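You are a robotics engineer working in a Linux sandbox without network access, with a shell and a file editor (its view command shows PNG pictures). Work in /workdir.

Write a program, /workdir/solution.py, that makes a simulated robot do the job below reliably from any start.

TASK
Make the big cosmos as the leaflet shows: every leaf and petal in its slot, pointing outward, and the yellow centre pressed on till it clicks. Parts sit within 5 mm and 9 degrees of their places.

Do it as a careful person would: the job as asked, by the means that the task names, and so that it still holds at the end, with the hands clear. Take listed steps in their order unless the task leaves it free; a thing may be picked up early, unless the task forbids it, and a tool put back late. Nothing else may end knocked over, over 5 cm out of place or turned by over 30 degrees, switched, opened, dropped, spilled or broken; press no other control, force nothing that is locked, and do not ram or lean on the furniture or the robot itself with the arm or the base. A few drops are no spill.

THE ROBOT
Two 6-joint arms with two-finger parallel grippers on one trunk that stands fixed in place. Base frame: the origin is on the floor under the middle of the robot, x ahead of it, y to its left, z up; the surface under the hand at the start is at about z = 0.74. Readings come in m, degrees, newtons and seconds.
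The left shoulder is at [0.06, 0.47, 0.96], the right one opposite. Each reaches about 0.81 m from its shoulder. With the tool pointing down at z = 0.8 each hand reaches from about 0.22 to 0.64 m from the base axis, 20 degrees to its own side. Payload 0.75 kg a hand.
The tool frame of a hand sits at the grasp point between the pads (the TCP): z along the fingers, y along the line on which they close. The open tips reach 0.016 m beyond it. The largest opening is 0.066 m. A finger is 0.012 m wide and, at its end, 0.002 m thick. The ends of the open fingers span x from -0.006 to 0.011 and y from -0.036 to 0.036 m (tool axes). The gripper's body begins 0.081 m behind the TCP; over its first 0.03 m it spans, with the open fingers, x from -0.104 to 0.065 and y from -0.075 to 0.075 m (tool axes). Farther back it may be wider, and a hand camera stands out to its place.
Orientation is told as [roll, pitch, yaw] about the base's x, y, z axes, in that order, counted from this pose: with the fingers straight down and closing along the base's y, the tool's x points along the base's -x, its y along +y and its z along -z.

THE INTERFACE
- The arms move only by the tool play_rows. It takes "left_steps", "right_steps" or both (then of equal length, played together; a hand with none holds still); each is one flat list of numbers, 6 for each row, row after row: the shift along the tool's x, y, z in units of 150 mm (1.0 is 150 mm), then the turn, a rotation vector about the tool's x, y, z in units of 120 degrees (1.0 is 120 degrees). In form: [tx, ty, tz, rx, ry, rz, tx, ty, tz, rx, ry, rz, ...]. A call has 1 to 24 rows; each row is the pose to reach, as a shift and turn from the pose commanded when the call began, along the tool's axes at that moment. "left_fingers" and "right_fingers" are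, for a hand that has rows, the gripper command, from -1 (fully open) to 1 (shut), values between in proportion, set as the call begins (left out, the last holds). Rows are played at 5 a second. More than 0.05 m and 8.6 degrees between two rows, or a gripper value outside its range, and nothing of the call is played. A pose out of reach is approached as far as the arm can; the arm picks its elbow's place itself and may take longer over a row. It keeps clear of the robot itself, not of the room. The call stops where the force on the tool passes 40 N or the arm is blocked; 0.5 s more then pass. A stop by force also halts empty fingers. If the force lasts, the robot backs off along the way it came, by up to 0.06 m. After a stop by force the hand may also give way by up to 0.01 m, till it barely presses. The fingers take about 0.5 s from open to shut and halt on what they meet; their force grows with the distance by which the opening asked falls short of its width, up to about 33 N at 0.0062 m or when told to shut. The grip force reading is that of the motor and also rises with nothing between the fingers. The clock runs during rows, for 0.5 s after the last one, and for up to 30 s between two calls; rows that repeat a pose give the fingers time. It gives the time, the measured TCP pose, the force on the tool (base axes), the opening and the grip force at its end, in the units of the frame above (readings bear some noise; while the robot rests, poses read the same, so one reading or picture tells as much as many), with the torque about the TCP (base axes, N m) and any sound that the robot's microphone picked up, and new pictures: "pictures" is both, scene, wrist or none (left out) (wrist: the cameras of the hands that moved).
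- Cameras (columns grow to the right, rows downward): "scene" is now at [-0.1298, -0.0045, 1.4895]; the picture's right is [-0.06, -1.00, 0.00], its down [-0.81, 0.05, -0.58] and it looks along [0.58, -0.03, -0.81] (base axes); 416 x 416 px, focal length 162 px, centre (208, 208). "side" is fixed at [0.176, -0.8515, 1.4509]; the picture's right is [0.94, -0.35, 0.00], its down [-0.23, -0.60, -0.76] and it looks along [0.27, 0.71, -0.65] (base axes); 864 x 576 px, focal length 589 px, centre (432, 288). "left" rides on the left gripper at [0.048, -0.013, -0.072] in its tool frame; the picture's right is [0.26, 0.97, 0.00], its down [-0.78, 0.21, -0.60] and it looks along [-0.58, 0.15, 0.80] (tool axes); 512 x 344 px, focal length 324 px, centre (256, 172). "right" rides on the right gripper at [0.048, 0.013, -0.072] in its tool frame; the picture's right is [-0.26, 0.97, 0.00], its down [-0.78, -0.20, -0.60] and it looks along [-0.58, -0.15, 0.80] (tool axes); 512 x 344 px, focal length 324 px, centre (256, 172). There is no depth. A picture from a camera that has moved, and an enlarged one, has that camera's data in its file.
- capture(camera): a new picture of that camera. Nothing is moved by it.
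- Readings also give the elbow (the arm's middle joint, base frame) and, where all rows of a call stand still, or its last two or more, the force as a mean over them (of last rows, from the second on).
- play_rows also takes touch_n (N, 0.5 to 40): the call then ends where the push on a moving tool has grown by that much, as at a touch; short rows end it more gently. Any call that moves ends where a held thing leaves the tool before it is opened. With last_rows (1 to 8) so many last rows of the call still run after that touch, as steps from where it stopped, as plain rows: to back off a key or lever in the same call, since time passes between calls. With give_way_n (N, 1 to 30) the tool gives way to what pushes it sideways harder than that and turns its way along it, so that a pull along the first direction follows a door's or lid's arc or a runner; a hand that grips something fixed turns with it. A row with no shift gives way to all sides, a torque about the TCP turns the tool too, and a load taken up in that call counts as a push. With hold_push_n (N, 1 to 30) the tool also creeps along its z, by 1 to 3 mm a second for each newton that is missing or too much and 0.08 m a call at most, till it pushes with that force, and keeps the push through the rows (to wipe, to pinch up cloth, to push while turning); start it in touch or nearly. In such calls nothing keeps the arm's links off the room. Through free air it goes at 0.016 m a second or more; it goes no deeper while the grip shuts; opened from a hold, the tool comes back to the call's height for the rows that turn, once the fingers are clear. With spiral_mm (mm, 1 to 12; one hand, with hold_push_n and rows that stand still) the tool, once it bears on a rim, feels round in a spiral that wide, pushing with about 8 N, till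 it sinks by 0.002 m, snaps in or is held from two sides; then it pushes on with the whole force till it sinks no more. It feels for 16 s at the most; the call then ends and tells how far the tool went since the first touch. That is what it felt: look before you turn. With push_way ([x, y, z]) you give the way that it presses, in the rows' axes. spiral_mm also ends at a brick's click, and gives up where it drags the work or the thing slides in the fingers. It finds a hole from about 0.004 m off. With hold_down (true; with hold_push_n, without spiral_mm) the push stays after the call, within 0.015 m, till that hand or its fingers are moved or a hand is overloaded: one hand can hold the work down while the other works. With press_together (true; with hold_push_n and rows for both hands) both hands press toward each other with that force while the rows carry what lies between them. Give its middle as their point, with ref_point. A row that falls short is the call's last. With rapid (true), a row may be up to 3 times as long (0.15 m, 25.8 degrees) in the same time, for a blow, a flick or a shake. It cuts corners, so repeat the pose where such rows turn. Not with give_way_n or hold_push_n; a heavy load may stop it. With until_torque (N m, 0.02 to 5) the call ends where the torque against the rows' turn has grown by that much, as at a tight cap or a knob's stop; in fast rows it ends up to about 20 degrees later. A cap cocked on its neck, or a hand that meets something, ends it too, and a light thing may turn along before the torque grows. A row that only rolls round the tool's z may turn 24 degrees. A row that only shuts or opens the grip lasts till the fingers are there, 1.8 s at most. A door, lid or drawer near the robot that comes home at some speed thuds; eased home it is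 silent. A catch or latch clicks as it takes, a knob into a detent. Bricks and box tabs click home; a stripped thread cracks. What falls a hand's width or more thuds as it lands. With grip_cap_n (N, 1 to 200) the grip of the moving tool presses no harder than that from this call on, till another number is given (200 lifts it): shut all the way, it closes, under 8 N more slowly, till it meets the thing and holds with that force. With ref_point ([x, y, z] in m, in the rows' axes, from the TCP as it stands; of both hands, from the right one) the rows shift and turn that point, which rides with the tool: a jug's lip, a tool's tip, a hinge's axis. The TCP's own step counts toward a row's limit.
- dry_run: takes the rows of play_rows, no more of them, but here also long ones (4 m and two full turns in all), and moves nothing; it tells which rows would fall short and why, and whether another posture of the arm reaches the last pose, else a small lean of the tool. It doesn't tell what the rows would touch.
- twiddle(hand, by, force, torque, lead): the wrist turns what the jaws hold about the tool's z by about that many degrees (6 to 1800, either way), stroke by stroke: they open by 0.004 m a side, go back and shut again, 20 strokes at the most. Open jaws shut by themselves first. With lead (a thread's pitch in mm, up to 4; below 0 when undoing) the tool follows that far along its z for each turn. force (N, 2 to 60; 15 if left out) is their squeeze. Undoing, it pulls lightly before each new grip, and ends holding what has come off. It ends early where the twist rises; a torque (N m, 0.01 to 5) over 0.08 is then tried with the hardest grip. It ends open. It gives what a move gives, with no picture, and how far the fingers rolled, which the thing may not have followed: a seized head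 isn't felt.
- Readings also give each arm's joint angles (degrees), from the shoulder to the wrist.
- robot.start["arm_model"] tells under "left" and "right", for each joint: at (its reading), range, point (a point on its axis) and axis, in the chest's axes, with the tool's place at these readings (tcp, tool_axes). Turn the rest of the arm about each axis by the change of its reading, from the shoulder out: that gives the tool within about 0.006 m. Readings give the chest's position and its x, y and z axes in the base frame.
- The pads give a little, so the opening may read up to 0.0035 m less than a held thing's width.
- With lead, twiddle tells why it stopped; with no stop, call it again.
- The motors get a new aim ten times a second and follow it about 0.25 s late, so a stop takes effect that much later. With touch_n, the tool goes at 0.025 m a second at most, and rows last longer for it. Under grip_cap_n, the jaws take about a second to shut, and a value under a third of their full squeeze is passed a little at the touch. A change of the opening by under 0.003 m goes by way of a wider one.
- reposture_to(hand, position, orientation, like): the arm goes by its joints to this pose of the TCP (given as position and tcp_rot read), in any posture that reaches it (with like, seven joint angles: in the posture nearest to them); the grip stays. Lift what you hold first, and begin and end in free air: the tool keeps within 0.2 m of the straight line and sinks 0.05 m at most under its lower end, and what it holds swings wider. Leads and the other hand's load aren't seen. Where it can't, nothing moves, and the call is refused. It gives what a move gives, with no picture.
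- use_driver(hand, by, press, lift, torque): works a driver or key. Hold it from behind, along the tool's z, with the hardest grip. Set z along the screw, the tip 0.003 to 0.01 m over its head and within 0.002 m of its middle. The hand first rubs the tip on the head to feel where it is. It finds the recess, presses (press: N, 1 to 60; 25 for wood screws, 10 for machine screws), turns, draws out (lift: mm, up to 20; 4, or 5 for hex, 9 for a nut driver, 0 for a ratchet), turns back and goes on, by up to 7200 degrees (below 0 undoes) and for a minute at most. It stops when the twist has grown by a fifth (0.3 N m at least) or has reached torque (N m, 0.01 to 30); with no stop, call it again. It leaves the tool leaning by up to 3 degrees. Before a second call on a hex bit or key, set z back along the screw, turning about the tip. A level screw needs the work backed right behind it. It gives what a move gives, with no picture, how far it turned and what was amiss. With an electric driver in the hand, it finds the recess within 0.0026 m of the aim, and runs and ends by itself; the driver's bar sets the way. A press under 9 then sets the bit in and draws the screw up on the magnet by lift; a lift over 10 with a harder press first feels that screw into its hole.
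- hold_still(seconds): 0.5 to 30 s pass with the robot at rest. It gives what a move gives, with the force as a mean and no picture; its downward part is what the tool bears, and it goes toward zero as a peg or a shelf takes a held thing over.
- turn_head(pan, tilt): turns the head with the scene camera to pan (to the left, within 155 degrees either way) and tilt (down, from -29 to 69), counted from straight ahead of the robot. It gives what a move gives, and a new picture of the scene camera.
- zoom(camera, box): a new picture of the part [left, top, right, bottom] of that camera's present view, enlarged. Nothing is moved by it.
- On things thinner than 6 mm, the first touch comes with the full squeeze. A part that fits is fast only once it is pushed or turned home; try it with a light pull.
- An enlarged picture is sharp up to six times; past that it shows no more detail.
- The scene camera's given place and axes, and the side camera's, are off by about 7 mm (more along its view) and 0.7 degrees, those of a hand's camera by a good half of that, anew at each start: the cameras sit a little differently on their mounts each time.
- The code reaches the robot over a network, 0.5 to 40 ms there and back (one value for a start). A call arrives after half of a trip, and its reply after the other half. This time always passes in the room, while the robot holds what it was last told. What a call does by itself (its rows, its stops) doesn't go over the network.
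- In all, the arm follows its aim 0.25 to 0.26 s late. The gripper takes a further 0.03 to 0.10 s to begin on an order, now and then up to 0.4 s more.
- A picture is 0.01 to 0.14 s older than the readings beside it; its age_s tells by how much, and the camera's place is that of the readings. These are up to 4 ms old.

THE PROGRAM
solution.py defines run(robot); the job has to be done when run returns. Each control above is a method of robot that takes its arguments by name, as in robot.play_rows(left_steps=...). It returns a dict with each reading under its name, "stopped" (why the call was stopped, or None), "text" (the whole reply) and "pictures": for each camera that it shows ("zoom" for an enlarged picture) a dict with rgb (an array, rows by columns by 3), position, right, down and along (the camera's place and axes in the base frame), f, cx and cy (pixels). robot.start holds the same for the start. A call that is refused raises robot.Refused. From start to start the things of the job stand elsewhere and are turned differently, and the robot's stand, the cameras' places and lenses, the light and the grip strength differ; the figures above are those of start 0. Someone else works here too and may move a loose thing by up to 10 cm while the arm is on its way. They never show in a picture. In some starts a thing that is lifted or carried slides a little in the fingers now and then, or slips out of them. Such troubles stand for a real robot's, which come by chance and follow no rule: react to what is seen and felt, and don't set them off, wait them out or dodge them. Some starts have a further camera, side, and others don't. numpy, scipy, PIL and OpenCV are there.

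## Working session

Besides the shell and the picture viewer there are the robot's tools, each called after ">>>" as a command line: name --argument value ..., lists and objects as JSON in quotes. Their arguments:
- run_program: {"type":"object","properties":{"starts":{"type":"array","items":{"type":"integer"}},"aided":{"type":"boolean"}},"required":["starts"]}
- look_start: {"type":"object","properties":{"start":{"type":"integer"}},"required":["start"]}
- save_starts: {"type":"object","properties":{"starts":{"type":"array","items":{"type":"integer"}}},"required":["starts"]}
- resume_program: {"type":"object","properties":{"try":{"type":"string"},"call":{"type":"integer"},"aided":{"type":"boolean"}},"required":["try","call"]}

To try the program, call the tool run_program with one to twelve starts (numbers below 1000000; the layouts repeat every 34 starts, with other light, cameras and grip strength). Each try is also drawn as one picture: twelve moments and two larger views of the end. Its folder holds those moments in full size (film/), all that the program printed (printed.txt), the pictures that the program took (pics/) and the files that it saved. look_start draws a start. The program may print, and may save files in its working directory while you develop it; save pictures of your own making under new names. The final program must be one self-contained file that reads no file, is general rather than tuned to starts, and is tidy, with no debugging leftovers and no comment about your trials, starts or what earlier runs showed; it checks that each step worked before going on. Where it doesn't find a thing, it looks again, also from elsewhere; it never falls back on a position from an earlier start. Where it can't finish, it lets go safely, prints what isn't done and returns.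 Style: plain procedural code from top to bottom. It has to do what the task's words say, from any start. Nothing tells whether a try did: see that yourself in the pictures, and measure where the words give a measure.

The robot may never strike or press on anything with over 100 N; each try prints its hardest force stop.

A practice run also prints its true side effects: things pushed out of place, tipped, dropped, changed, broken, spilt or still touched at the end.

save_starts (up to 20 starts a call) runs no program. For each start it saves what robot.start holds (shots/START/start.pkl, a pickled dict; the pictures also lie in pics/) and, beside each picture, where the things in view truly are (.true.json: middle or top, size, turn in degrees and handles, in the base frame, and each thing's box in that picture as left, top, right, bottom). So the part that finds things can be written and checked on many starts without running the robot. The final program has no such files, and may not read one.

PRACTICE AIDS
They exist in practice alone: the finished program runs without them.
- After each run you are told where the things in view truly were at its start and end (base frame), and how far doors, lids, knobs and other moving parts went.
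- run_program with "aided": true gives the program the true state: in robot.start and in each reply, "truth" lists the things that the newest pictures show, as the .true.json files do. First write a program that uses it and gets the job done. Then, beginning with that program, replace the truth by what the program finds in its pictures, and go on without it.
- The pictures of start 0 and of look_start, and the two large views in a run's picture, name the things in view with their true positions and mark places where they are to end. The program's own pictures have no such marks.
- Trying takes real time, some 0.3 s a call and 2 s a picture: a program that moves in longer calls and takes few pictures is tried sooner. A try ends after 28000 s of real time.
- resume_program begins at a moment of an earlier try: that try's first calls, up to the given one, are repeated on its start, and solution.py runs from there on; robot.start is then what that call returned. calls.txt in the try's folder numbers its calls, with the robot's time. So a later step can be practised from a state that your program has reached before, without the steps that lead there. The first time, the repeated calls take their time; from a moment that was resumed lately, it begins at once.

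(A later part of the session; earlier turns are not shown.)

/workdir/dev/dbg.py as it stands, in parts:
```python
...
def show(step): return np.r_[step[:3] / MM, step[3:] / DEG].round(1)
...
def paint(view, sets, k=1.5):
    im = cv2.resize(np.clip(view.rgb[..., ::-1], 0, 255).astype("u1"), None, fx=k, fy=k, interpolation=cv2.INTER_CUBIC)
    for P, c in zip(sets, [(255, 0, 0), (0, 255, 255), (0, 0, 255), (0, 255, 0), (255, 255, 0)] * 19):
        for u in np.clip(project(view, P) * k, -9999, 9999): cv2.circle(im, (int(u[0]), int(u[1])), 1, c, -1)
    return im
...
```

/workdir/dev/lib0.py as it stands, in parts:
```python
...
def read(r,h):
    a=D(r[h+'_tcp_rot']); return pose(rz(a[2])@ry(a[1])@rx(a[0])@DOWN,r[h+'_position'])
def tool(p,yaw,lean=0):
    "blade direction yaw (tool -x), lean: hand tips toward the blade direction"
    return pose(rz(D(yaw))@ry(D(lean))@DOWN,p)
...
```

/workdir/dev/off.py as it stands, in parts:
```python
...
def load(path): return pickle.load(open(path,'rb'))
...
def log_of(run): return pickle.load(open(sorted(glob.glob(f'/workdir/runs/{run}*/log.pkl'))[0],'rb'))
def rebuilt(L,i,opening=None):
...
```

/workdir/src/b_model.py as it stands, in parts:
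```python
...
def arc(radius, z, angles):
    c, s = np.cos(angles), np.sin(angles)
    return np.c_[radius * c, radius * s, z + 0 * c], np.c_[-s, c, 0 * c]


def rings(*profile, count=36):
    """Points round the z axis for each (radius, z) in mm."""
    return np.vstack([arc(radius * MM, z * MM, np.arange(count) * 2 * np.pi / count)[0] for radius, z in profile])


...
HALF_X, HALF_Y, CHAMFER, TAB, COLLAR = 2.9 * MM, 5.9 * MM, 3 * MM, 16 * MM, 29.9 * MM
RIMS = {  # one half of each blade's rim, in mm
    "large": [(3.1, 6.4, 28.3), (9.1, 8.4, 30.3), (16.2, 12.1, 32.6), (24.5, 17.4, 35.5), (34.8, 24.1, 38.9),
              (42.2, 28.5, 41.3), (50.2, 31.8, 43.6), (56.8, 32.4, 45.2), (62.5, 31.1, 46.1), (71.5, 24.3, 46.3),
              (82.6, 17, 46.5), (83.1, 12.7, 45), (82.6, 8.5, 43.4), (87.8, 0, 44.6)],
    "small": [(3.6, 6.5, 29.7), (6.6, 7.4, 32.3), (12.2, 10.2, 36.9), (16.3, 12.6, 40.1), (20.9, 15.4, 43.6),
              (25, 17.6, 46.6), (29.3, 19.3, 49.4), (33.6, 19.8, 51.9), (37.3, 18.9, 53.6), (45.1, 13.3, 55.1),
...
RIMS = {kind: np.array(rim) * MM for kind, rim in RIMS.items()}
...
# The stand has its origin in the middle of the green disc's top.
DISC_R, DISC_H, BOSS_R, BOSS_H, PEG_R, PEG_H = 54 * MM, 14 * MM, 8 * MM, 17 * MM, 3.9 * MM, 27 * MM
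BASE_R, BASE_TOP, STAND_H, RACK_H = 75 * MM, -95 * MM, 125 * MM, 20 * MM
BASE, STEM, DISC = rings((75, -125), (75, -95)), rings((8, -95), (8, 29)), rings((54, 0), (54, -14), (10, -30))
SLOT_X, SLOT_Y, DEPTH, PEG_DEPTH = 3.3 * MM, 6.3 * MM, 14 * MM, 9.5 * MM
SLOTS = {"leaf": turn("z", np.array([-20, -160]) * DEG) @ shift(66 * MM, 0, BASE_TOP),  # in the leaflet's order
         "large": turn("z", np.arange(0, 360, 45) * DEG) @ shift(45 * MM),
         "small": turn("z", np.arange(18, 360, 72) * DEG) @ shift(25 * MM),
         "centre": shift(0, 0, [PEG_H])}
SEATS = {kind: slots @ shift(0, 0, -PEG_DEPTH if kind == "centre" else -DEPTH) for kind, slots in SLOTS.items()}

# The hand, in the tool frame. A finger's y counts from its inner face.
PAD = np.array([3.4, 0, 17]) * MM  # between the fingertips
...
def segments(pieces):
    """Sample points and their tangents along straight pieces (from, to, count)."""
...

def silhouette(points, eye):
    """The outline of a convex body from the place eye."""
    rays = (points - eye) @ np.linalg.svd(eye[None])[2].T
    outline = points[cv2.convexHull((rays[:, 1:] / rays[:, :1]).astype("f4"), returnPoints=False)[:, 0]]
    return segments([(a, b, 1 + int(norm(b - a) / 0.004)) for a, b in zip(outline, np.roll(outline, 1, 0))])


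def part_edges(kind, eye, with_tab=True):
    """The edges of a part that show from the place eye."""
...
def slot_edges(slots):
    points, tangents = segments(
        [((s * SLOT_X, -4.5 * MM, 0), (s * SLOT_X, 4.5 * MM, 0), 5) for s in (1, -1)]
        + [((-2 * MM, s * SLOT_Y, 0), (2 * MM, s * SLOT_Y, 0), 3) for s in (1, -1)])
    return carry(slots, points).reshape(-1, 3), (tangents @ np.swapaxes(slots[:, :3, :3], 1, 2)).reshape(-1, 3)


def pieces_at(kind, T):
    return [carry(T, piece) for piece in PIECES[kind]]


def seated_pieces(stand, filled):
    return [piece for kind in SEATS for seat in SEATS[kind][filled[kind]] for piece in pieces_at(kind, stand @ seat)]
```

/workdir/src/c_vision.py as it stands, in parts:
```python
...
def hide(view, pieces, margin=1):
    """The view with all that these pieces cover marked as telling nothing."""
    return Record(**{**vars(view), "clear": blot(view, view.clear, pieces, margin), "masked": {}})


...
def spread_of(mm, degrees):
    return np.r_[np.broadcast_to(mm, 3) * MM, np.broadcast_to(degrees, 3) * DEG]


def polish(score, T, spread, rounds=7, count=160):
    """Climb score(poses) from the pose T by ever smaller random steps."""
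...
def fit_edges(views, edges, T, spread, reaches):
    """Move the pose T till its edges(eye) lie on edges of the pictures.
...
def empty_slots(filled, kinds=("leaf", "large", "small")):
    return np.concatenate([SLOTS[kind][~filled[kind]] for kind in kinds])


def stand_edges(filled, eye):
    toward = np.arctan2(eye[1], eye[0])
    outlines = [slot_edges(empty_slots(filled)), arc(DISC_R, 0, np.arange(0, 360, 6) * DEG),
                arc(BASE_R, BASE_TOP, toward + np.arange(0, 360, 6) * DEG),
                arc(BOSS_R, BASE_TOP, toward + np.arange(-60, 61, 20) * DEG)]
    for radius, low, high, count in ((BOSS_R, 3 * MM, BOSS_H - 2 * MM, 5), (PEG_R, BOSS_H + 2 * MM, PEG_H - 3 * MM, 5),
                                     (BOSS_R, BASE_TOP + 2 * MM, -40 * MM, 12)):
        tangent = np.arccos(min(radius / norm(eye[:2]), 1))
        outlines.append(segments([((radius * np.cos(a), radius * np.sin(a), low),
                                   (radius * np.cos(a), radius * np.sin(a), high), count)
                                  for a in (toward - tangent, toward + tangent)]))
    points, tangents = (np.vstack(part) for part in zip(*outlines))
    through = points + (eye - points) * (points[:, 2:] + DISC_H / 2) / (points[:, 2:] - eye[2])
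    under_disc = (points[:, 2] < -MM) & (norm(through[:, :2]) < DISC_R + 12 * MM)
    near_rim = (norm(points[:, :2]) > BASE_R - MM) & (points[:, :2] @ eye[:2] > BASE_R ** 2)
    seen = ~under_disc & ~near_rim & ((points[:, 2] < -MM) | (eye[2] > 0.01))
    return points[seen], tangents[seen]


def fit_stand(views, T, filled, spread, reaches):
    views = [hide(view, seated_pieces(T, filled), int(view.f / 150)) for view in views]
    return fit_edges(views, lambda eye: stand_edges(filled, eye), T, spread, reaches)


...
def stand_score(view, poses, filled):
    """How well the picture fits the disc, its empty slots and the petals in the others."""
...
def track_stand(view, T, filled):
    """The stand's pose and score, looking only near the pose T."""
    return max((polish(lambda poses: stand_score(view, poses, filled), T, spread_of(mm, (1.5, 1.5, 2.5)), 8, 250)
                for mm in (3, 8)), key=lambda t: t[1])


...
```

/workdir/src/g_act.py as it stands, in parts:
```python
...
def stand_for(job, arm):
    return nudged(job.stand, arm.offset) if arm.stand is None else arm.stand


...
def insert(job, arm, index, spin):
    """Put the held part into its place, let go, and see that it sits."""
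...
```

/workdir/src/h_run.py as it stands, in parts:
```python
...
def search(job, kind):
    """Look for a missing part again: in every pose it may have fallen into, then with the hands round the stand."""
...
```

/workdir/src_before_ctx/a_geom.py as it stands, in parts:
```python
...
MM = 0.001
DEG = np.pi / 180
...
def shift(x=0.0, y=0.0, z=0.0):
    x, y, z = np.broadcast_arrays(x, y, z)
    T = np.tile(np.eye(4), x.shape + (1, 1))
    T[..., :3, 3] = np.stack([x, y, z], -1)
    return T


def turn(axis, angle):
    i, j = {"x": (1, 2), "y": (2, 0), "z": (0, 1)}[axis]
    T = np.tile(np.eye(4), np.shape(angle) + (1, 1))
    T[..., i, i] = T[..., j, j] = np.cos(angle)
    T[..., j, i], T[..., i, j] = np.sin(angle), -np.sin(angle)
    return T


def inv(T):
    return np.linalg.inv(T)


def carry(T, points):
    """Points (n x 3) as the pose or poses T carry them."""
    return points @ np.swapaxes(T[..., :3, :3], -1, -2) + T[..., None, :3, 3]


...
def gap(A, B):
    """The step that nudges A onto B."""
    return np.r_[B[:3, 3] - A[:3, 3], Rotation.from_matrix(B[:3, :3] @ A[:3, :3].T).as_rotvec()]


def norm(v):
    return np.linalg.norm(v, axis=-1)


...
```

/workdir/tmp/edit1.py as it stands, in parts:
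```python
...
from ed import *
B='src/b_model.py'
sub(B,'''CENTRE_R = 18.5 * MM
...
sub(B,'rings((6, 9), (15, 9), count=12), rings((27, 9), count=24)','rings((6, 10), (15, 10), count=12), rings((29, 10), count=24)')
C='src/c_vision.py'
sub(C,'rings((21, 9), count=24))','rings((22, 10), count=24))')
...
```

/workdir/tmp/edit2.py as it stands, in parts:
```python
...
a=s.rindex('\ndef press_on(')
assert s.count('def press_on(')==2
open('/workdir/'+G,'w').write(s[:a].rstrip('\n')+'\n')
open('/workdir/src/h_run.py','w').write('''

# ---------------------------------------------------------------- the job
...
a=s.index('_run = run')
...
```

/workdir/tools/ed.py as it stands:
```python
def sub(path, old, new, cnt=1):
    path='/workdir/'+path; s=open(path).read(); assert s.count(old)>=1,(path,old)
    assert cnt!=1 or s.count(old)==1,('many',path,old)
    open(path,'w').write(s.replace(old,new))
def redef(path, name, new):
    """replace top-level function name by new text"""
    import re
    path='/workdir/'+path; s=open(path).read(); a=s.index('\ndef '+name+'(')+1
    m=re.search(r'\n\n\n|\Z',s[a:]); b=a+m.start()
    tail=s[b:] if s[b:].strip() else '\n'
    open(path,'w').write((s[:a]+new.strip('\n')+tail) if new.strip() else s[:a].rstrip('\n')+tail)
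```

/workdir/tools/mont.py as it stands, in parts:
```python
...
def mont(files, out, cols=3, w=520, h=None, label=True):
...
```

View /workdir/tmp/a.png

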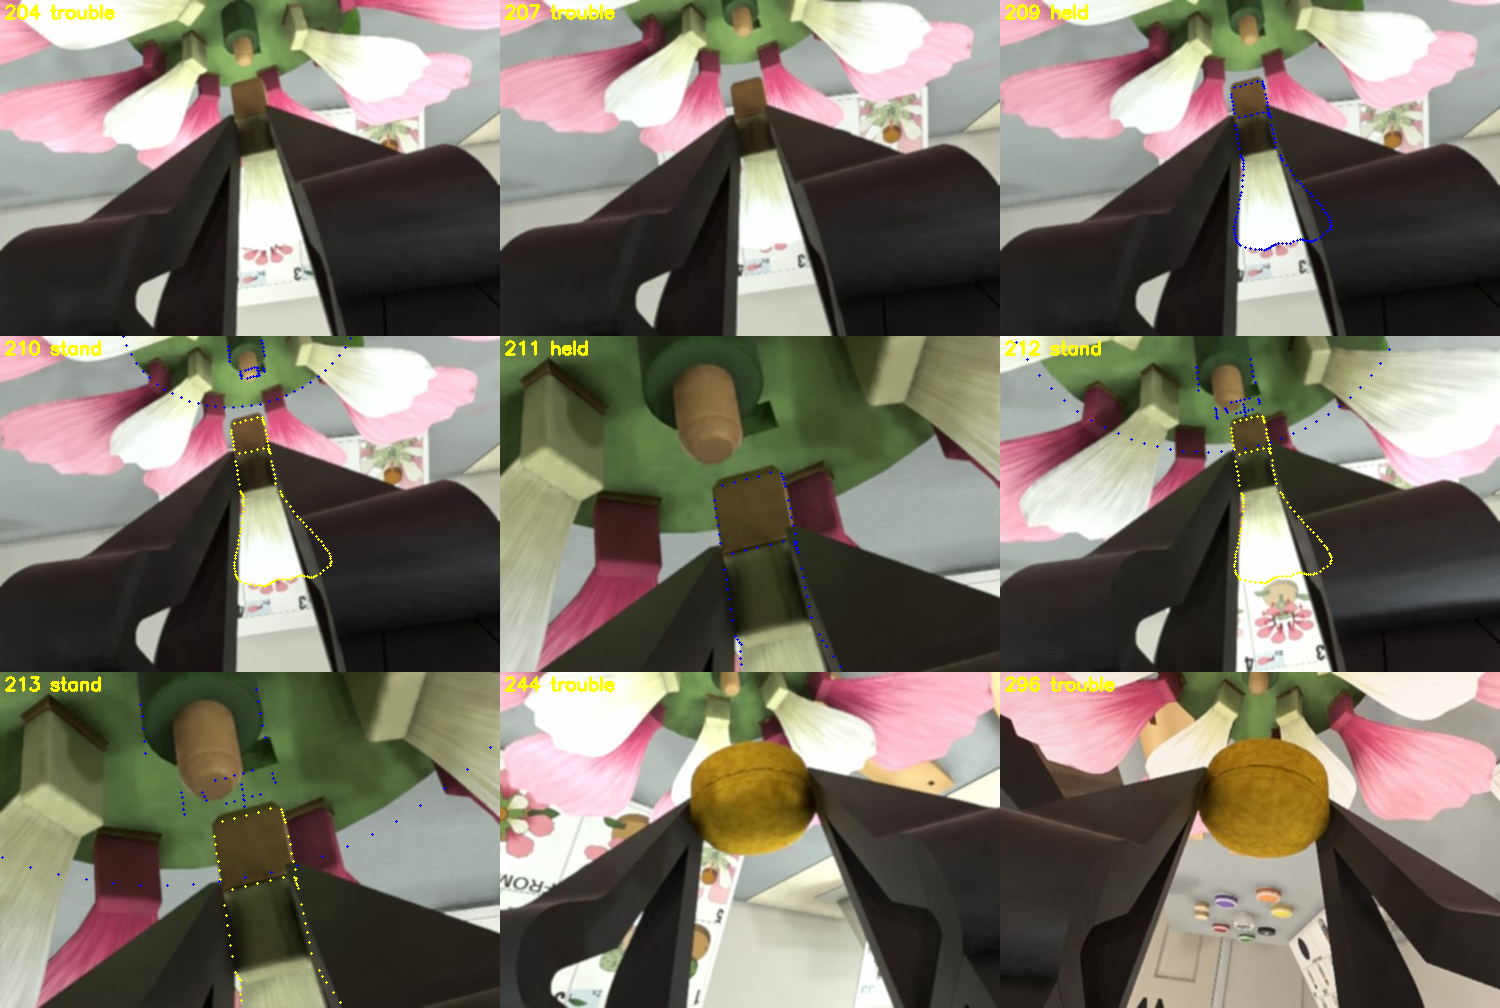

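View /workdir/runs/025_start1/film.png

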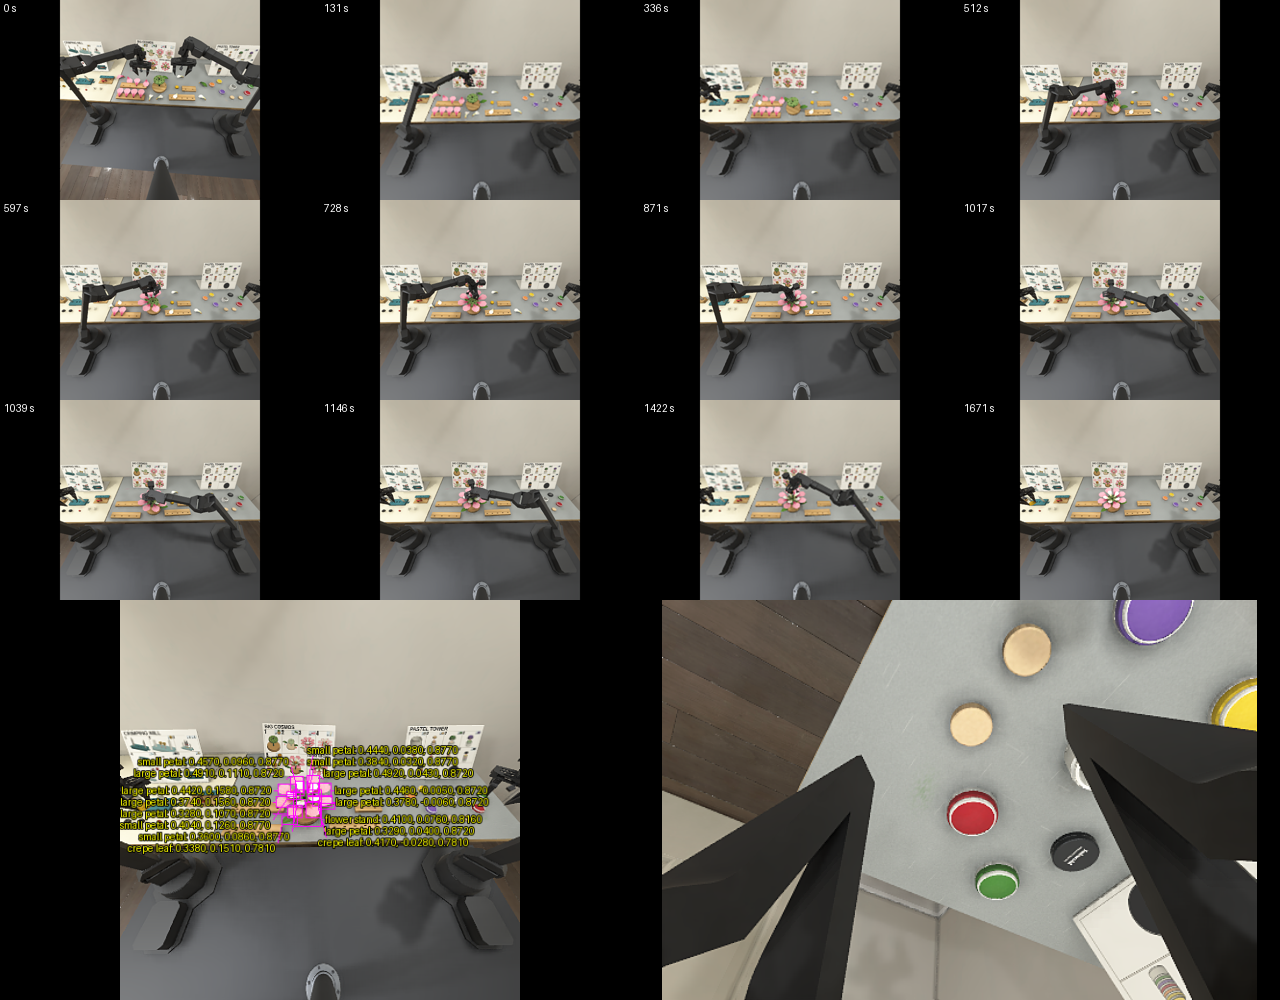

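```bash
cd /workdir; cp -r src src_025; python - <<'E'
import sys; sys.path.insert(0,'tools')
from ed import *
sub('src/b_model.py','''BASE, STEM, DISC = rings((75, -125), (75, -95)), rings((8, -95), (8, 29)), rings((54, 0), (54, -14), (10, -30))
''','''BASE, STEM, DISC = rings((75, -125), (75, -95)), rings((8, -95), (8, 29)), rings((54, 0), (54, -14), (10, -30))
BOSS, PEG = rings((8, 0), (8, 17), count=24), rings((3.9, 17), (3.9, 24.5), (2.6, 27), count=16)
''')
sub('src/b_model.py','''SEATS = {kind: slots @ shift(0, 0, -PEG_DEPTH if kind == "centre" else -DEPTH) for kind, slots in SLOTS.items()}
''','''SEATS = {kind: slots @ shift(0, 0, -PEG_DEPTH if kind == "centre" else -DEPTH) for kind, slots in SLOTS.items()}
SLUMP = shift(-0.55 * MM) @ turn("y", 3.7 * DEG)  # a seated part leans outward as far as its slot lets it
''')
redef('src/b_model.py','silhouette','''
def seen_from(eye, points):
    """Where the points show to an eye that looks at the origin, in units of its focal length."""
    rays = (points - eye) @ np.linalg.svd(eye[None])[2].T
    return rays[:, 1:] / np.maximum(abs(rays[:, :1]), 0.01)


def silhouette(points, eye):
    """The outline of a convex body from the place eye."""
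    outline = points[cv2.convexHull(seen_from(eye, points).astype("f4"), returnPoints=False)[:, 0]]
    return segments([(a, b, 1 + int(norm(b - a) / 0.004)) for a, b in zip(outline, np.roll(outline, 1, 0))])


def unhidden(points, pieces, eye):
    """Which of the points no convex piece hides from the place eye."""
    def pixels(places):
        return np.clip(seen_from(eye, places) * 200 + 250, 0, 499).astype("i4")

    depths = np.full((500, 500), np.inf, "f4")
    for piece in sorted(pieces, key=lambda piece: -norm(piece - eye).max()):
        cv2.fillConvexPoly(depths, cv2.convexHull(pixels(piece)), float(norm(piece - eye).max()))
    columns, rows = pixels(points).T
    return norm(points - eye) < cv2.erode(depths, np.ones((3, 3)))[rows, columns] + 2 * MM
''')
redef('src/b_model.py','seated_pieces','''
def seated_pieces(stand, filled):
    return [piece for kind in SEATS for seat in SEATS[kind][filled[kind]]
            for piece in pieces_at(kind, stand @ seat @ SLUMP)]
''')
redef('src/c_vision.py','stand_edges','''
def stand_edges(filled, eye):
    """The edges of the stand and of the parts in it that show from the place eye."""
    toward, all_round = np.arctan2(eye[1], eye[0]), np.arange(0, 360, 6) * DEG
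    sides = toward + np.arccos(min(BOSS_R / norm(eye[:2]), 1)) * np.array([1, -1])
    outlines = [slot_edges(empty_slots(filled)), arc(DISC_R, 0, all_round), silhouette(BOSS, eye), silhouette(PEG, eye),
                arc(BASE_R, BASE_TOP, all_round[norm(eye[:2]) * np.cos(all_round - toward) < BASE_R]),
                arc(BOSS_R, BASE_TOP, toward + np.arange(-60, 61, 20) * DEG),
                segments([(foot, foot + [0, 0, 0.053], 12) for foot in arc(BOSS_R, BASE_TOP + 2 * MM, sides)[0]])]
    for kind in RIMS:
        for seat in SEATS[kind][filled[kind]] @ SLUMP:
            points, tangents = part_edges(kind, (inv(seat) @ np.r_[eye, 1])[:3], with_tab=False)
            keep = (points[:, 0] < HALF_X + MM) | (np.arange(len(points)) % 6 == 0)
            outlines.append((carry(seat, points[keep]), tangents[keep] @ seat[:3, :3].T))
    points, tangents = (np.vstack(part) for part in zip(*outlines))
    through = points + (eye - points) * (points[:, 2:] + DISC_H / 2) / (points[:, 2:] - eye[2])
    under_disc = (points[:, 2] < -MM) & (norm(through[:, :2]) < DISC_R + 12 * MM)
    seen = ~under_disc & unhidden(points, [BOSS, PEG, *seated_pieces(np.eye(4), filled)], eye)
    return points[seen], tangents[seen]
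''')
redef('src/c_vision.py','fit_stand','''
def fit_stand(views, T, filled, spread, reaches):
    return fit_edges(views, lambda eye: stand_edges(filled, eye), T, spread, reaches)
''')
sub('src/b_model.py','DISC_R, DISC_H, BOSS_R, BOSS_H, PEG_R, PEG_H = 54 * MM, 14 * MM, 8 * MM, 17 * MM, 3.9 * MM, 27 * MM','DISC_R, DISC_H, BOSS_R, PEG_H = 54 * MM, 14 * MM, 8 * MM, 27 * MM')
E
grep -n "BOSS_H\|PEG_R" src/*.py
cat > dev/t_stand.py <<'E'
exec(open('/workdir/dev/off.py').read())
import zlib,re,time
def state_before(run,n):
    d=sorted(glob.glob(f'/workdir/runs/{run}*'))[0]; t=open(d+'/dev.txt').read(); p=re.search(rf'#{n}\b',t).start()
    k=int(re.findall(r'@(\d+)',t[:p])[-1]); return pickle.loads(zlib.decompress(load(d+'/states.pkl')[k]))
def case(run,n,L):
    j=state_before(run,n); arm=[a for a in j.arms if a.kind][0]
    h=[e for e in L[:n+1] if 'held' in e][-1]
    v=rebuilt(L,n,h['opening']); v=hide(v,pieces_at(arm.kind,v.tool@h['held']),int(v.f/130))
    return j,arm,v
if __name__=='__main__':
    ims=[]
    for run,ns in (('025_start1',(204,207,210,230,244,247,296)),('025_start7',(95,230,254))):
        L=log_of(run)
        for n in ns:
            j,arm,v=case(run,n,L); S0=stand_for(j,arm); t0=time.time()
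            S1,sc=track_stand(v,S0,j.filled); t1=time.time(); S,met=fit_stand([v],S1,j.filled,spread_of(5,3),(3,2,1.2,.8,.5))
            print(run,n,round(sc,2),round(met,2),show(gap(S0,S1)),show(gap(S1,S)),round(t1-t0,2),round(time.time()-t1,2))
            ims.append(paint(v,[carry(S,stand_edges(j.filled,(inv(S)@v.T)[:3,3])[0])],1.5)[:400])
    mont(ims,'/workdir/tmp/a.png',2,768)
E
python dev/t_stand.py
```

```text
025_start1 204 0.97 0.62 [ 5.6 -1.4 -1.1  1.4 -1.4  1.9] [-3.6  1.3  4.  -1.4  1.3 -2.2] 0.46 0.35
025_start1 207 1.1 0.6 [ 2.1 -1.1  0.8  2.5 -1.6  3. ] [-0.2  0.9  1.7 -2.8  1.5 -3.5] 0.34 0.35
025_start1 210 1.12 0.62 [ 6.1 -0.5 -2.5  2.7 -2.7  1.5] [-4.6 -0.2  5.5 -2.9  2.9 -1.9] 0.39 0.33
025_start1 230 0.68 0.5 [ 8.8 -1.4  2.4  0.7 -3.6 -0.1] [-2.  -1.1  2.9 -1.2  1.4 -0.1] 0.39 0.4
025_start1 244 0.54 0.34 [-4.1 -1.5 -4.7 -1.5 -0.8 -1.5] [ 1.  -0.6 -0.8  1.4 -1.   1.6] 0.39 0.4
025_start1 247 0.6 0.45 [-1.7 -1.2 -5.3 -1.1  0.2 -1.2] [-1.1 -1.3  6.1  0.8  1.3  2. ] 0.39 0.36
025_start1 296 1.02 0.47 [-6.3 -6.8 -2.5 -2.   1.8 -2.3] [-1.9  3.2  6.5  2.2 -0.9  1.6] 0.41 0.45
025_start7 95 1.57 0.54 [-0.2  0.1  0.5  2.   1.   2.2] [ 0.2  4.  -4.2  0.1  0.7 -0.1] 0.27 0.1
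025_start7 230 1.05 0.7 [-2.9  2.3  0.9  0.  -0.9 -1.8] [ 1.9 -1.4  0.6  0.9  0.6  2.1] 0.4 0.3
025_start7 254 1.03 0.74 [-2.5 -0.7 -0.  -1.1 -0.5 -0.2] [-0.1  2.  -2.   0.9 -0.5  0.3] 0.39 0.33
```

View /workdir/tmp/a.png

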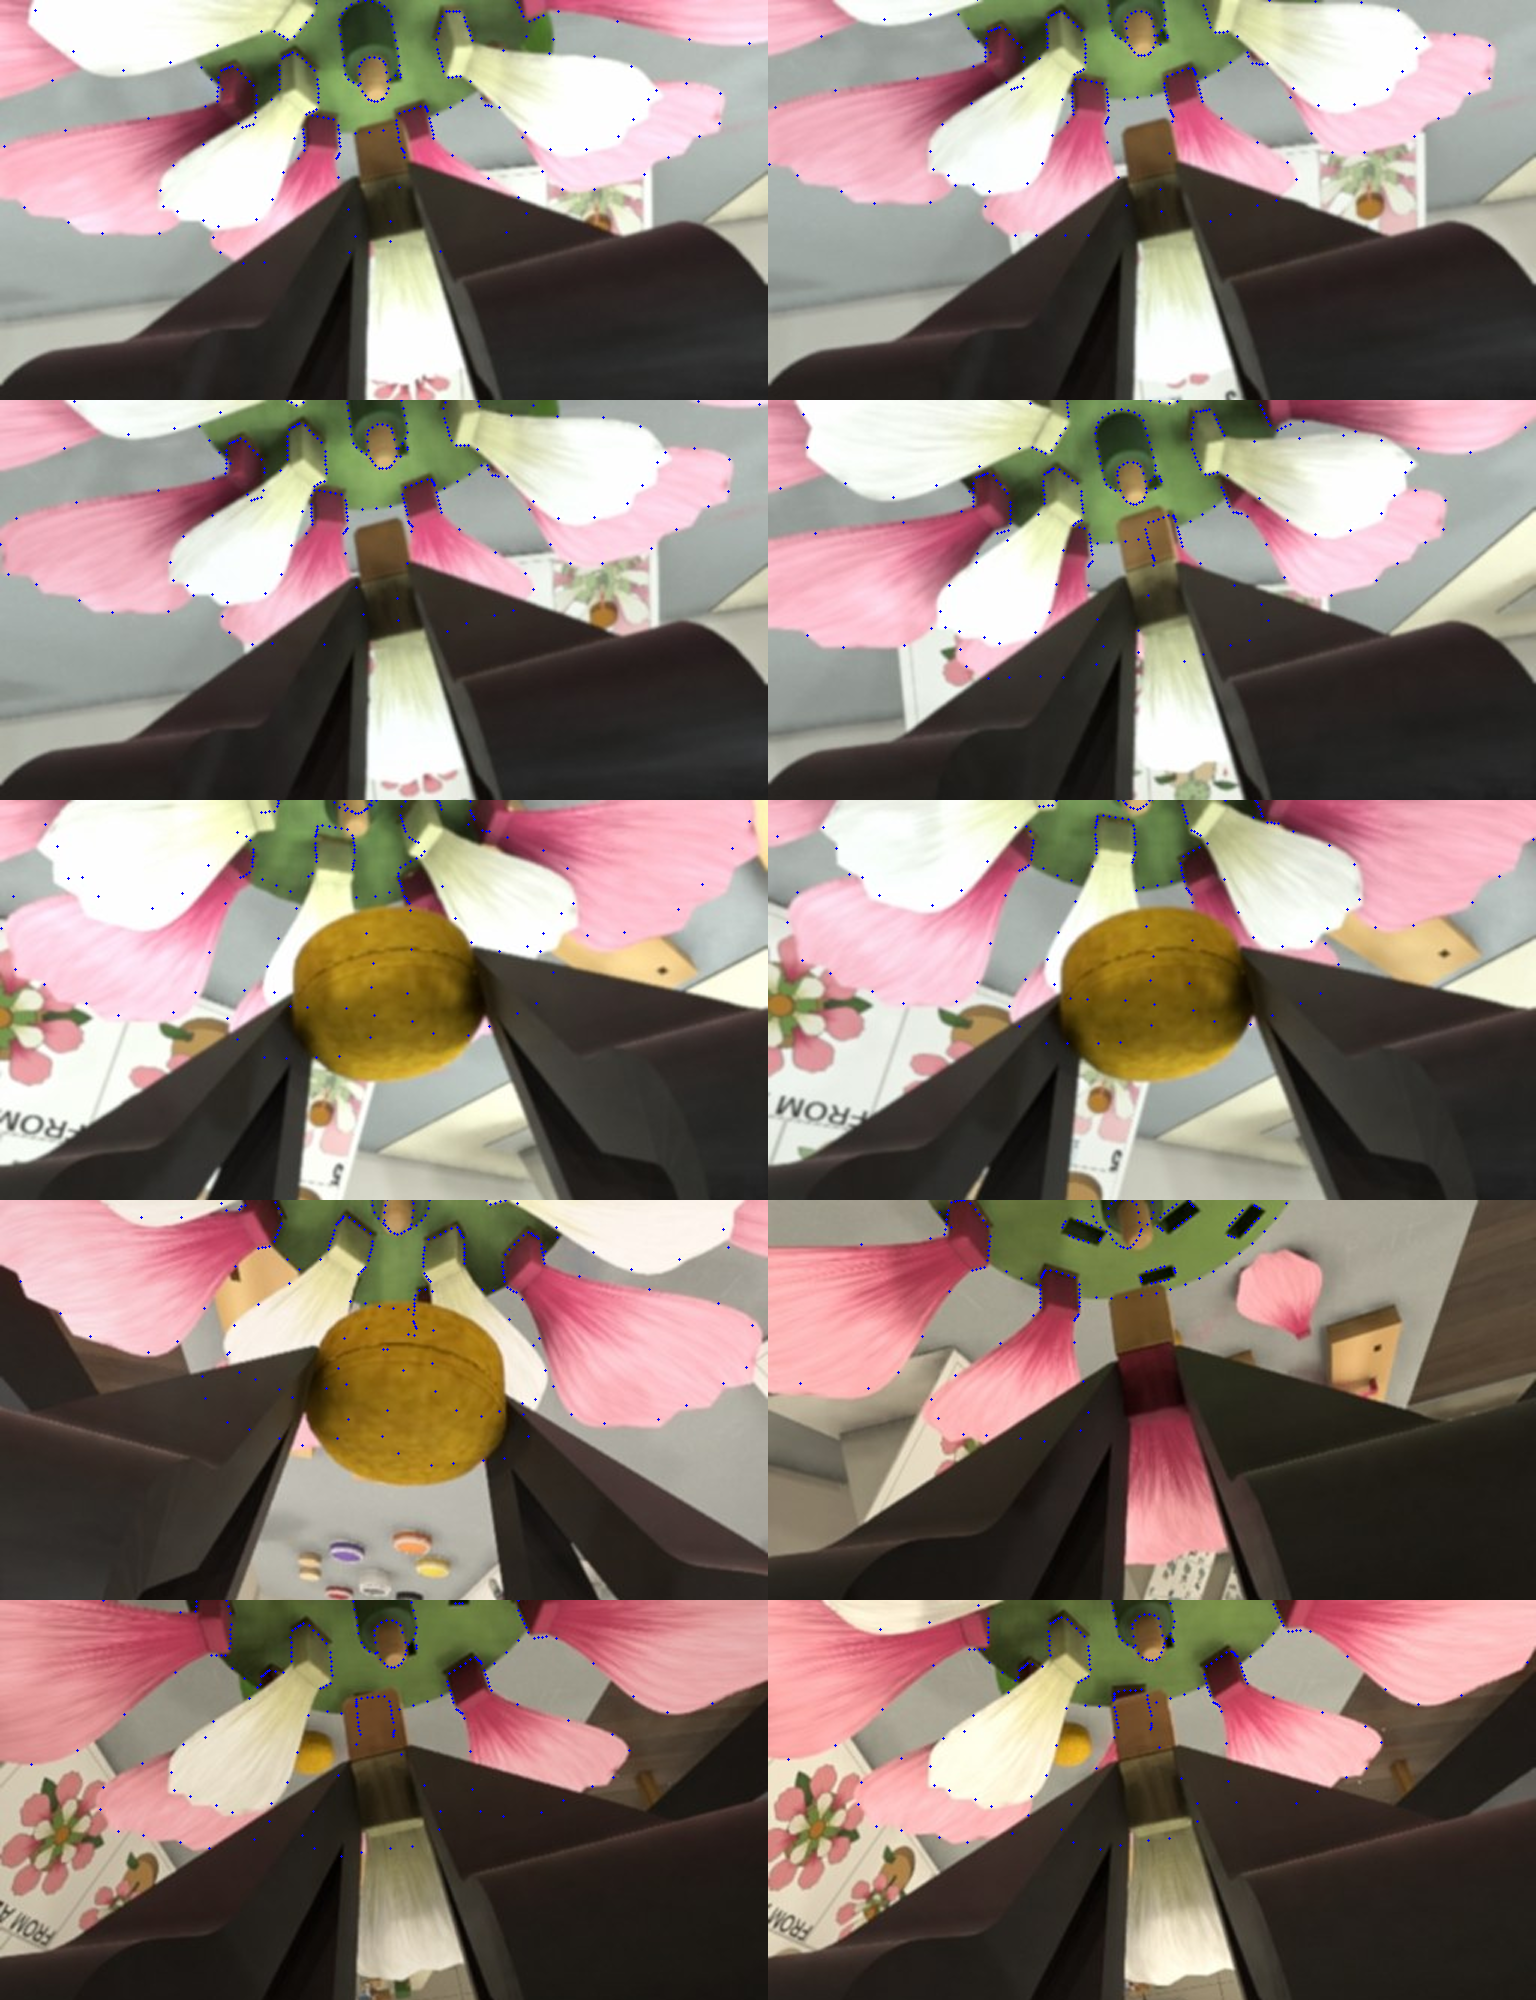

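```bash
cd /workdir; cat > dev/t_stand2.py <<'E'
exec(open('/workdir/dev/t_stand.py').read().split("if __name__")[0])
for run,ns in (('025_start1',(204,207,210,230,244,247,250,296,299)),('025_start7',(95,230,233,254))):
    L=log_of(run)
    for n in ns:
        j,arm,v=case(run,n,L); S0=stand_for(j,arm); out=[]
        def tr(T,mm,deg): return polish(lambda poses: stand_score(v, poses, j.filled), T, spread_of(mm, deg), 8, 250)[0]
        for name,start,sp,re_ in (('prior',S0,spread_of(5,1.5),(5,4,3,2,1.2,.8,.5)),('tr',tr(S0,5,(1.5,1.5,2.5)),spread_of(5,3),(5,4,3,2,1.2,.8,.5)),('trflat',tr(S0,(5,5,2),(0,0,2)),spread_of(5,1.5),(5,4,3,2,1.2,.8,.5))):
            S,met=fit_stand([v],start,j.filled,sp,re_); out.append(f'{name} {met:.2f} {show(gap(S0,S)).round()}')
        print(run[4:],n,' | '.join(out).replace('. ',' ').replace('  ',' '))
E
python dev/t_stand2.py
```

```text
start1 204 prior 0.63 [ 2 -0 3 -0 -0 -0.] | tr 0.64 [ 2 -0 3 -0 -0 -0.] | trflat 0.62 [ 2 -0 3 -0 -0 -0.]
start1 207 prior 0.62 [ 1 -0 3 -0 0 -0.] | tr 0.62 [ 2 -0 3 -0 -0 -0.] | trflat 0.61 [ 2 -0 3 -0 -0 -0.]
start1 210 prior 0.58 [ 1 -1 3 -0 0 -0.] | tr 0.60 [ 2 -1 3 -0 0 -0.] | trflat 0.59 [ 1 -1 3 -0 0 -0.]
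start1 230 prior 0.19 [ 3 0 -3 -2 1 -2.] | tr 0.51 [ 5 -3 6 -1 -2 -1.] | trflat 0.32 [ 9 -3 2 1 -1 2.]
start1 244 prior 0.52 [-2 -2 2 -0 1 1.] | tr 0.49 [-2 -3 2 -1 2 1.] | trflat 0.56 [-2 -2 2 -0 1 1.]
start1 247 prior 0.56 [-2 -3 2 1 1 2.] | tr 0.47 [-2 -3 2 0 0 1.] | trflat 0.56 [-2 -3 2 1 1 2.]
start1 250 prior 0.57 [-2 -3 2 1 1 2.] | tr 0.59 [-2 -3 2 1 1 2.] | trflat 0.57 [-2 -3 2 1 1 2.]
start1 296 prior 0.21 [ 2 4 4 1 0 -2.] | tr 0.59 [-8 -3 5 -0 0 -0.] | trflat 0.58 [-8 -3 5 -0 0 -0.]
start1 299 prior 0.21 [ 2 0 -2 -0 -1 -1.] | tr 0.60 [-9 -3 6 -0 0 -0.] | trflat 0.61 [-9 -3 6 -0 0 -0.]
start7 95 prior 0.72 [-2 3 -2 1 -1 -1.] | tr 0.71 [-2 3 -2 1 -1 -1.] | trflat 0.73 [-2 3 -2 1 -1 -1.]
start7 230 prior 0.66 [-1 1 2 1 -0 0.] | tr 0.68 [-1 1 2 1 -0 0.] | trflat 0.68 [-1 1 2 1 -0 0.]
start7 233 prior 0.59 [-1 -0 3 -0 1 0.] | tr 0.60 [-1 -0 3 -0 1 0.] | trflat 0.62 [-1 -0 3 -0 1 0.]
start7 254 prior 0.73 [-3 1 -2 -0 -1 0.] | tr 0.74 [-3 1 -2 -0 -1 0.] | trflat 0.75 [-3 1 -2 -0 -1 0.]
```

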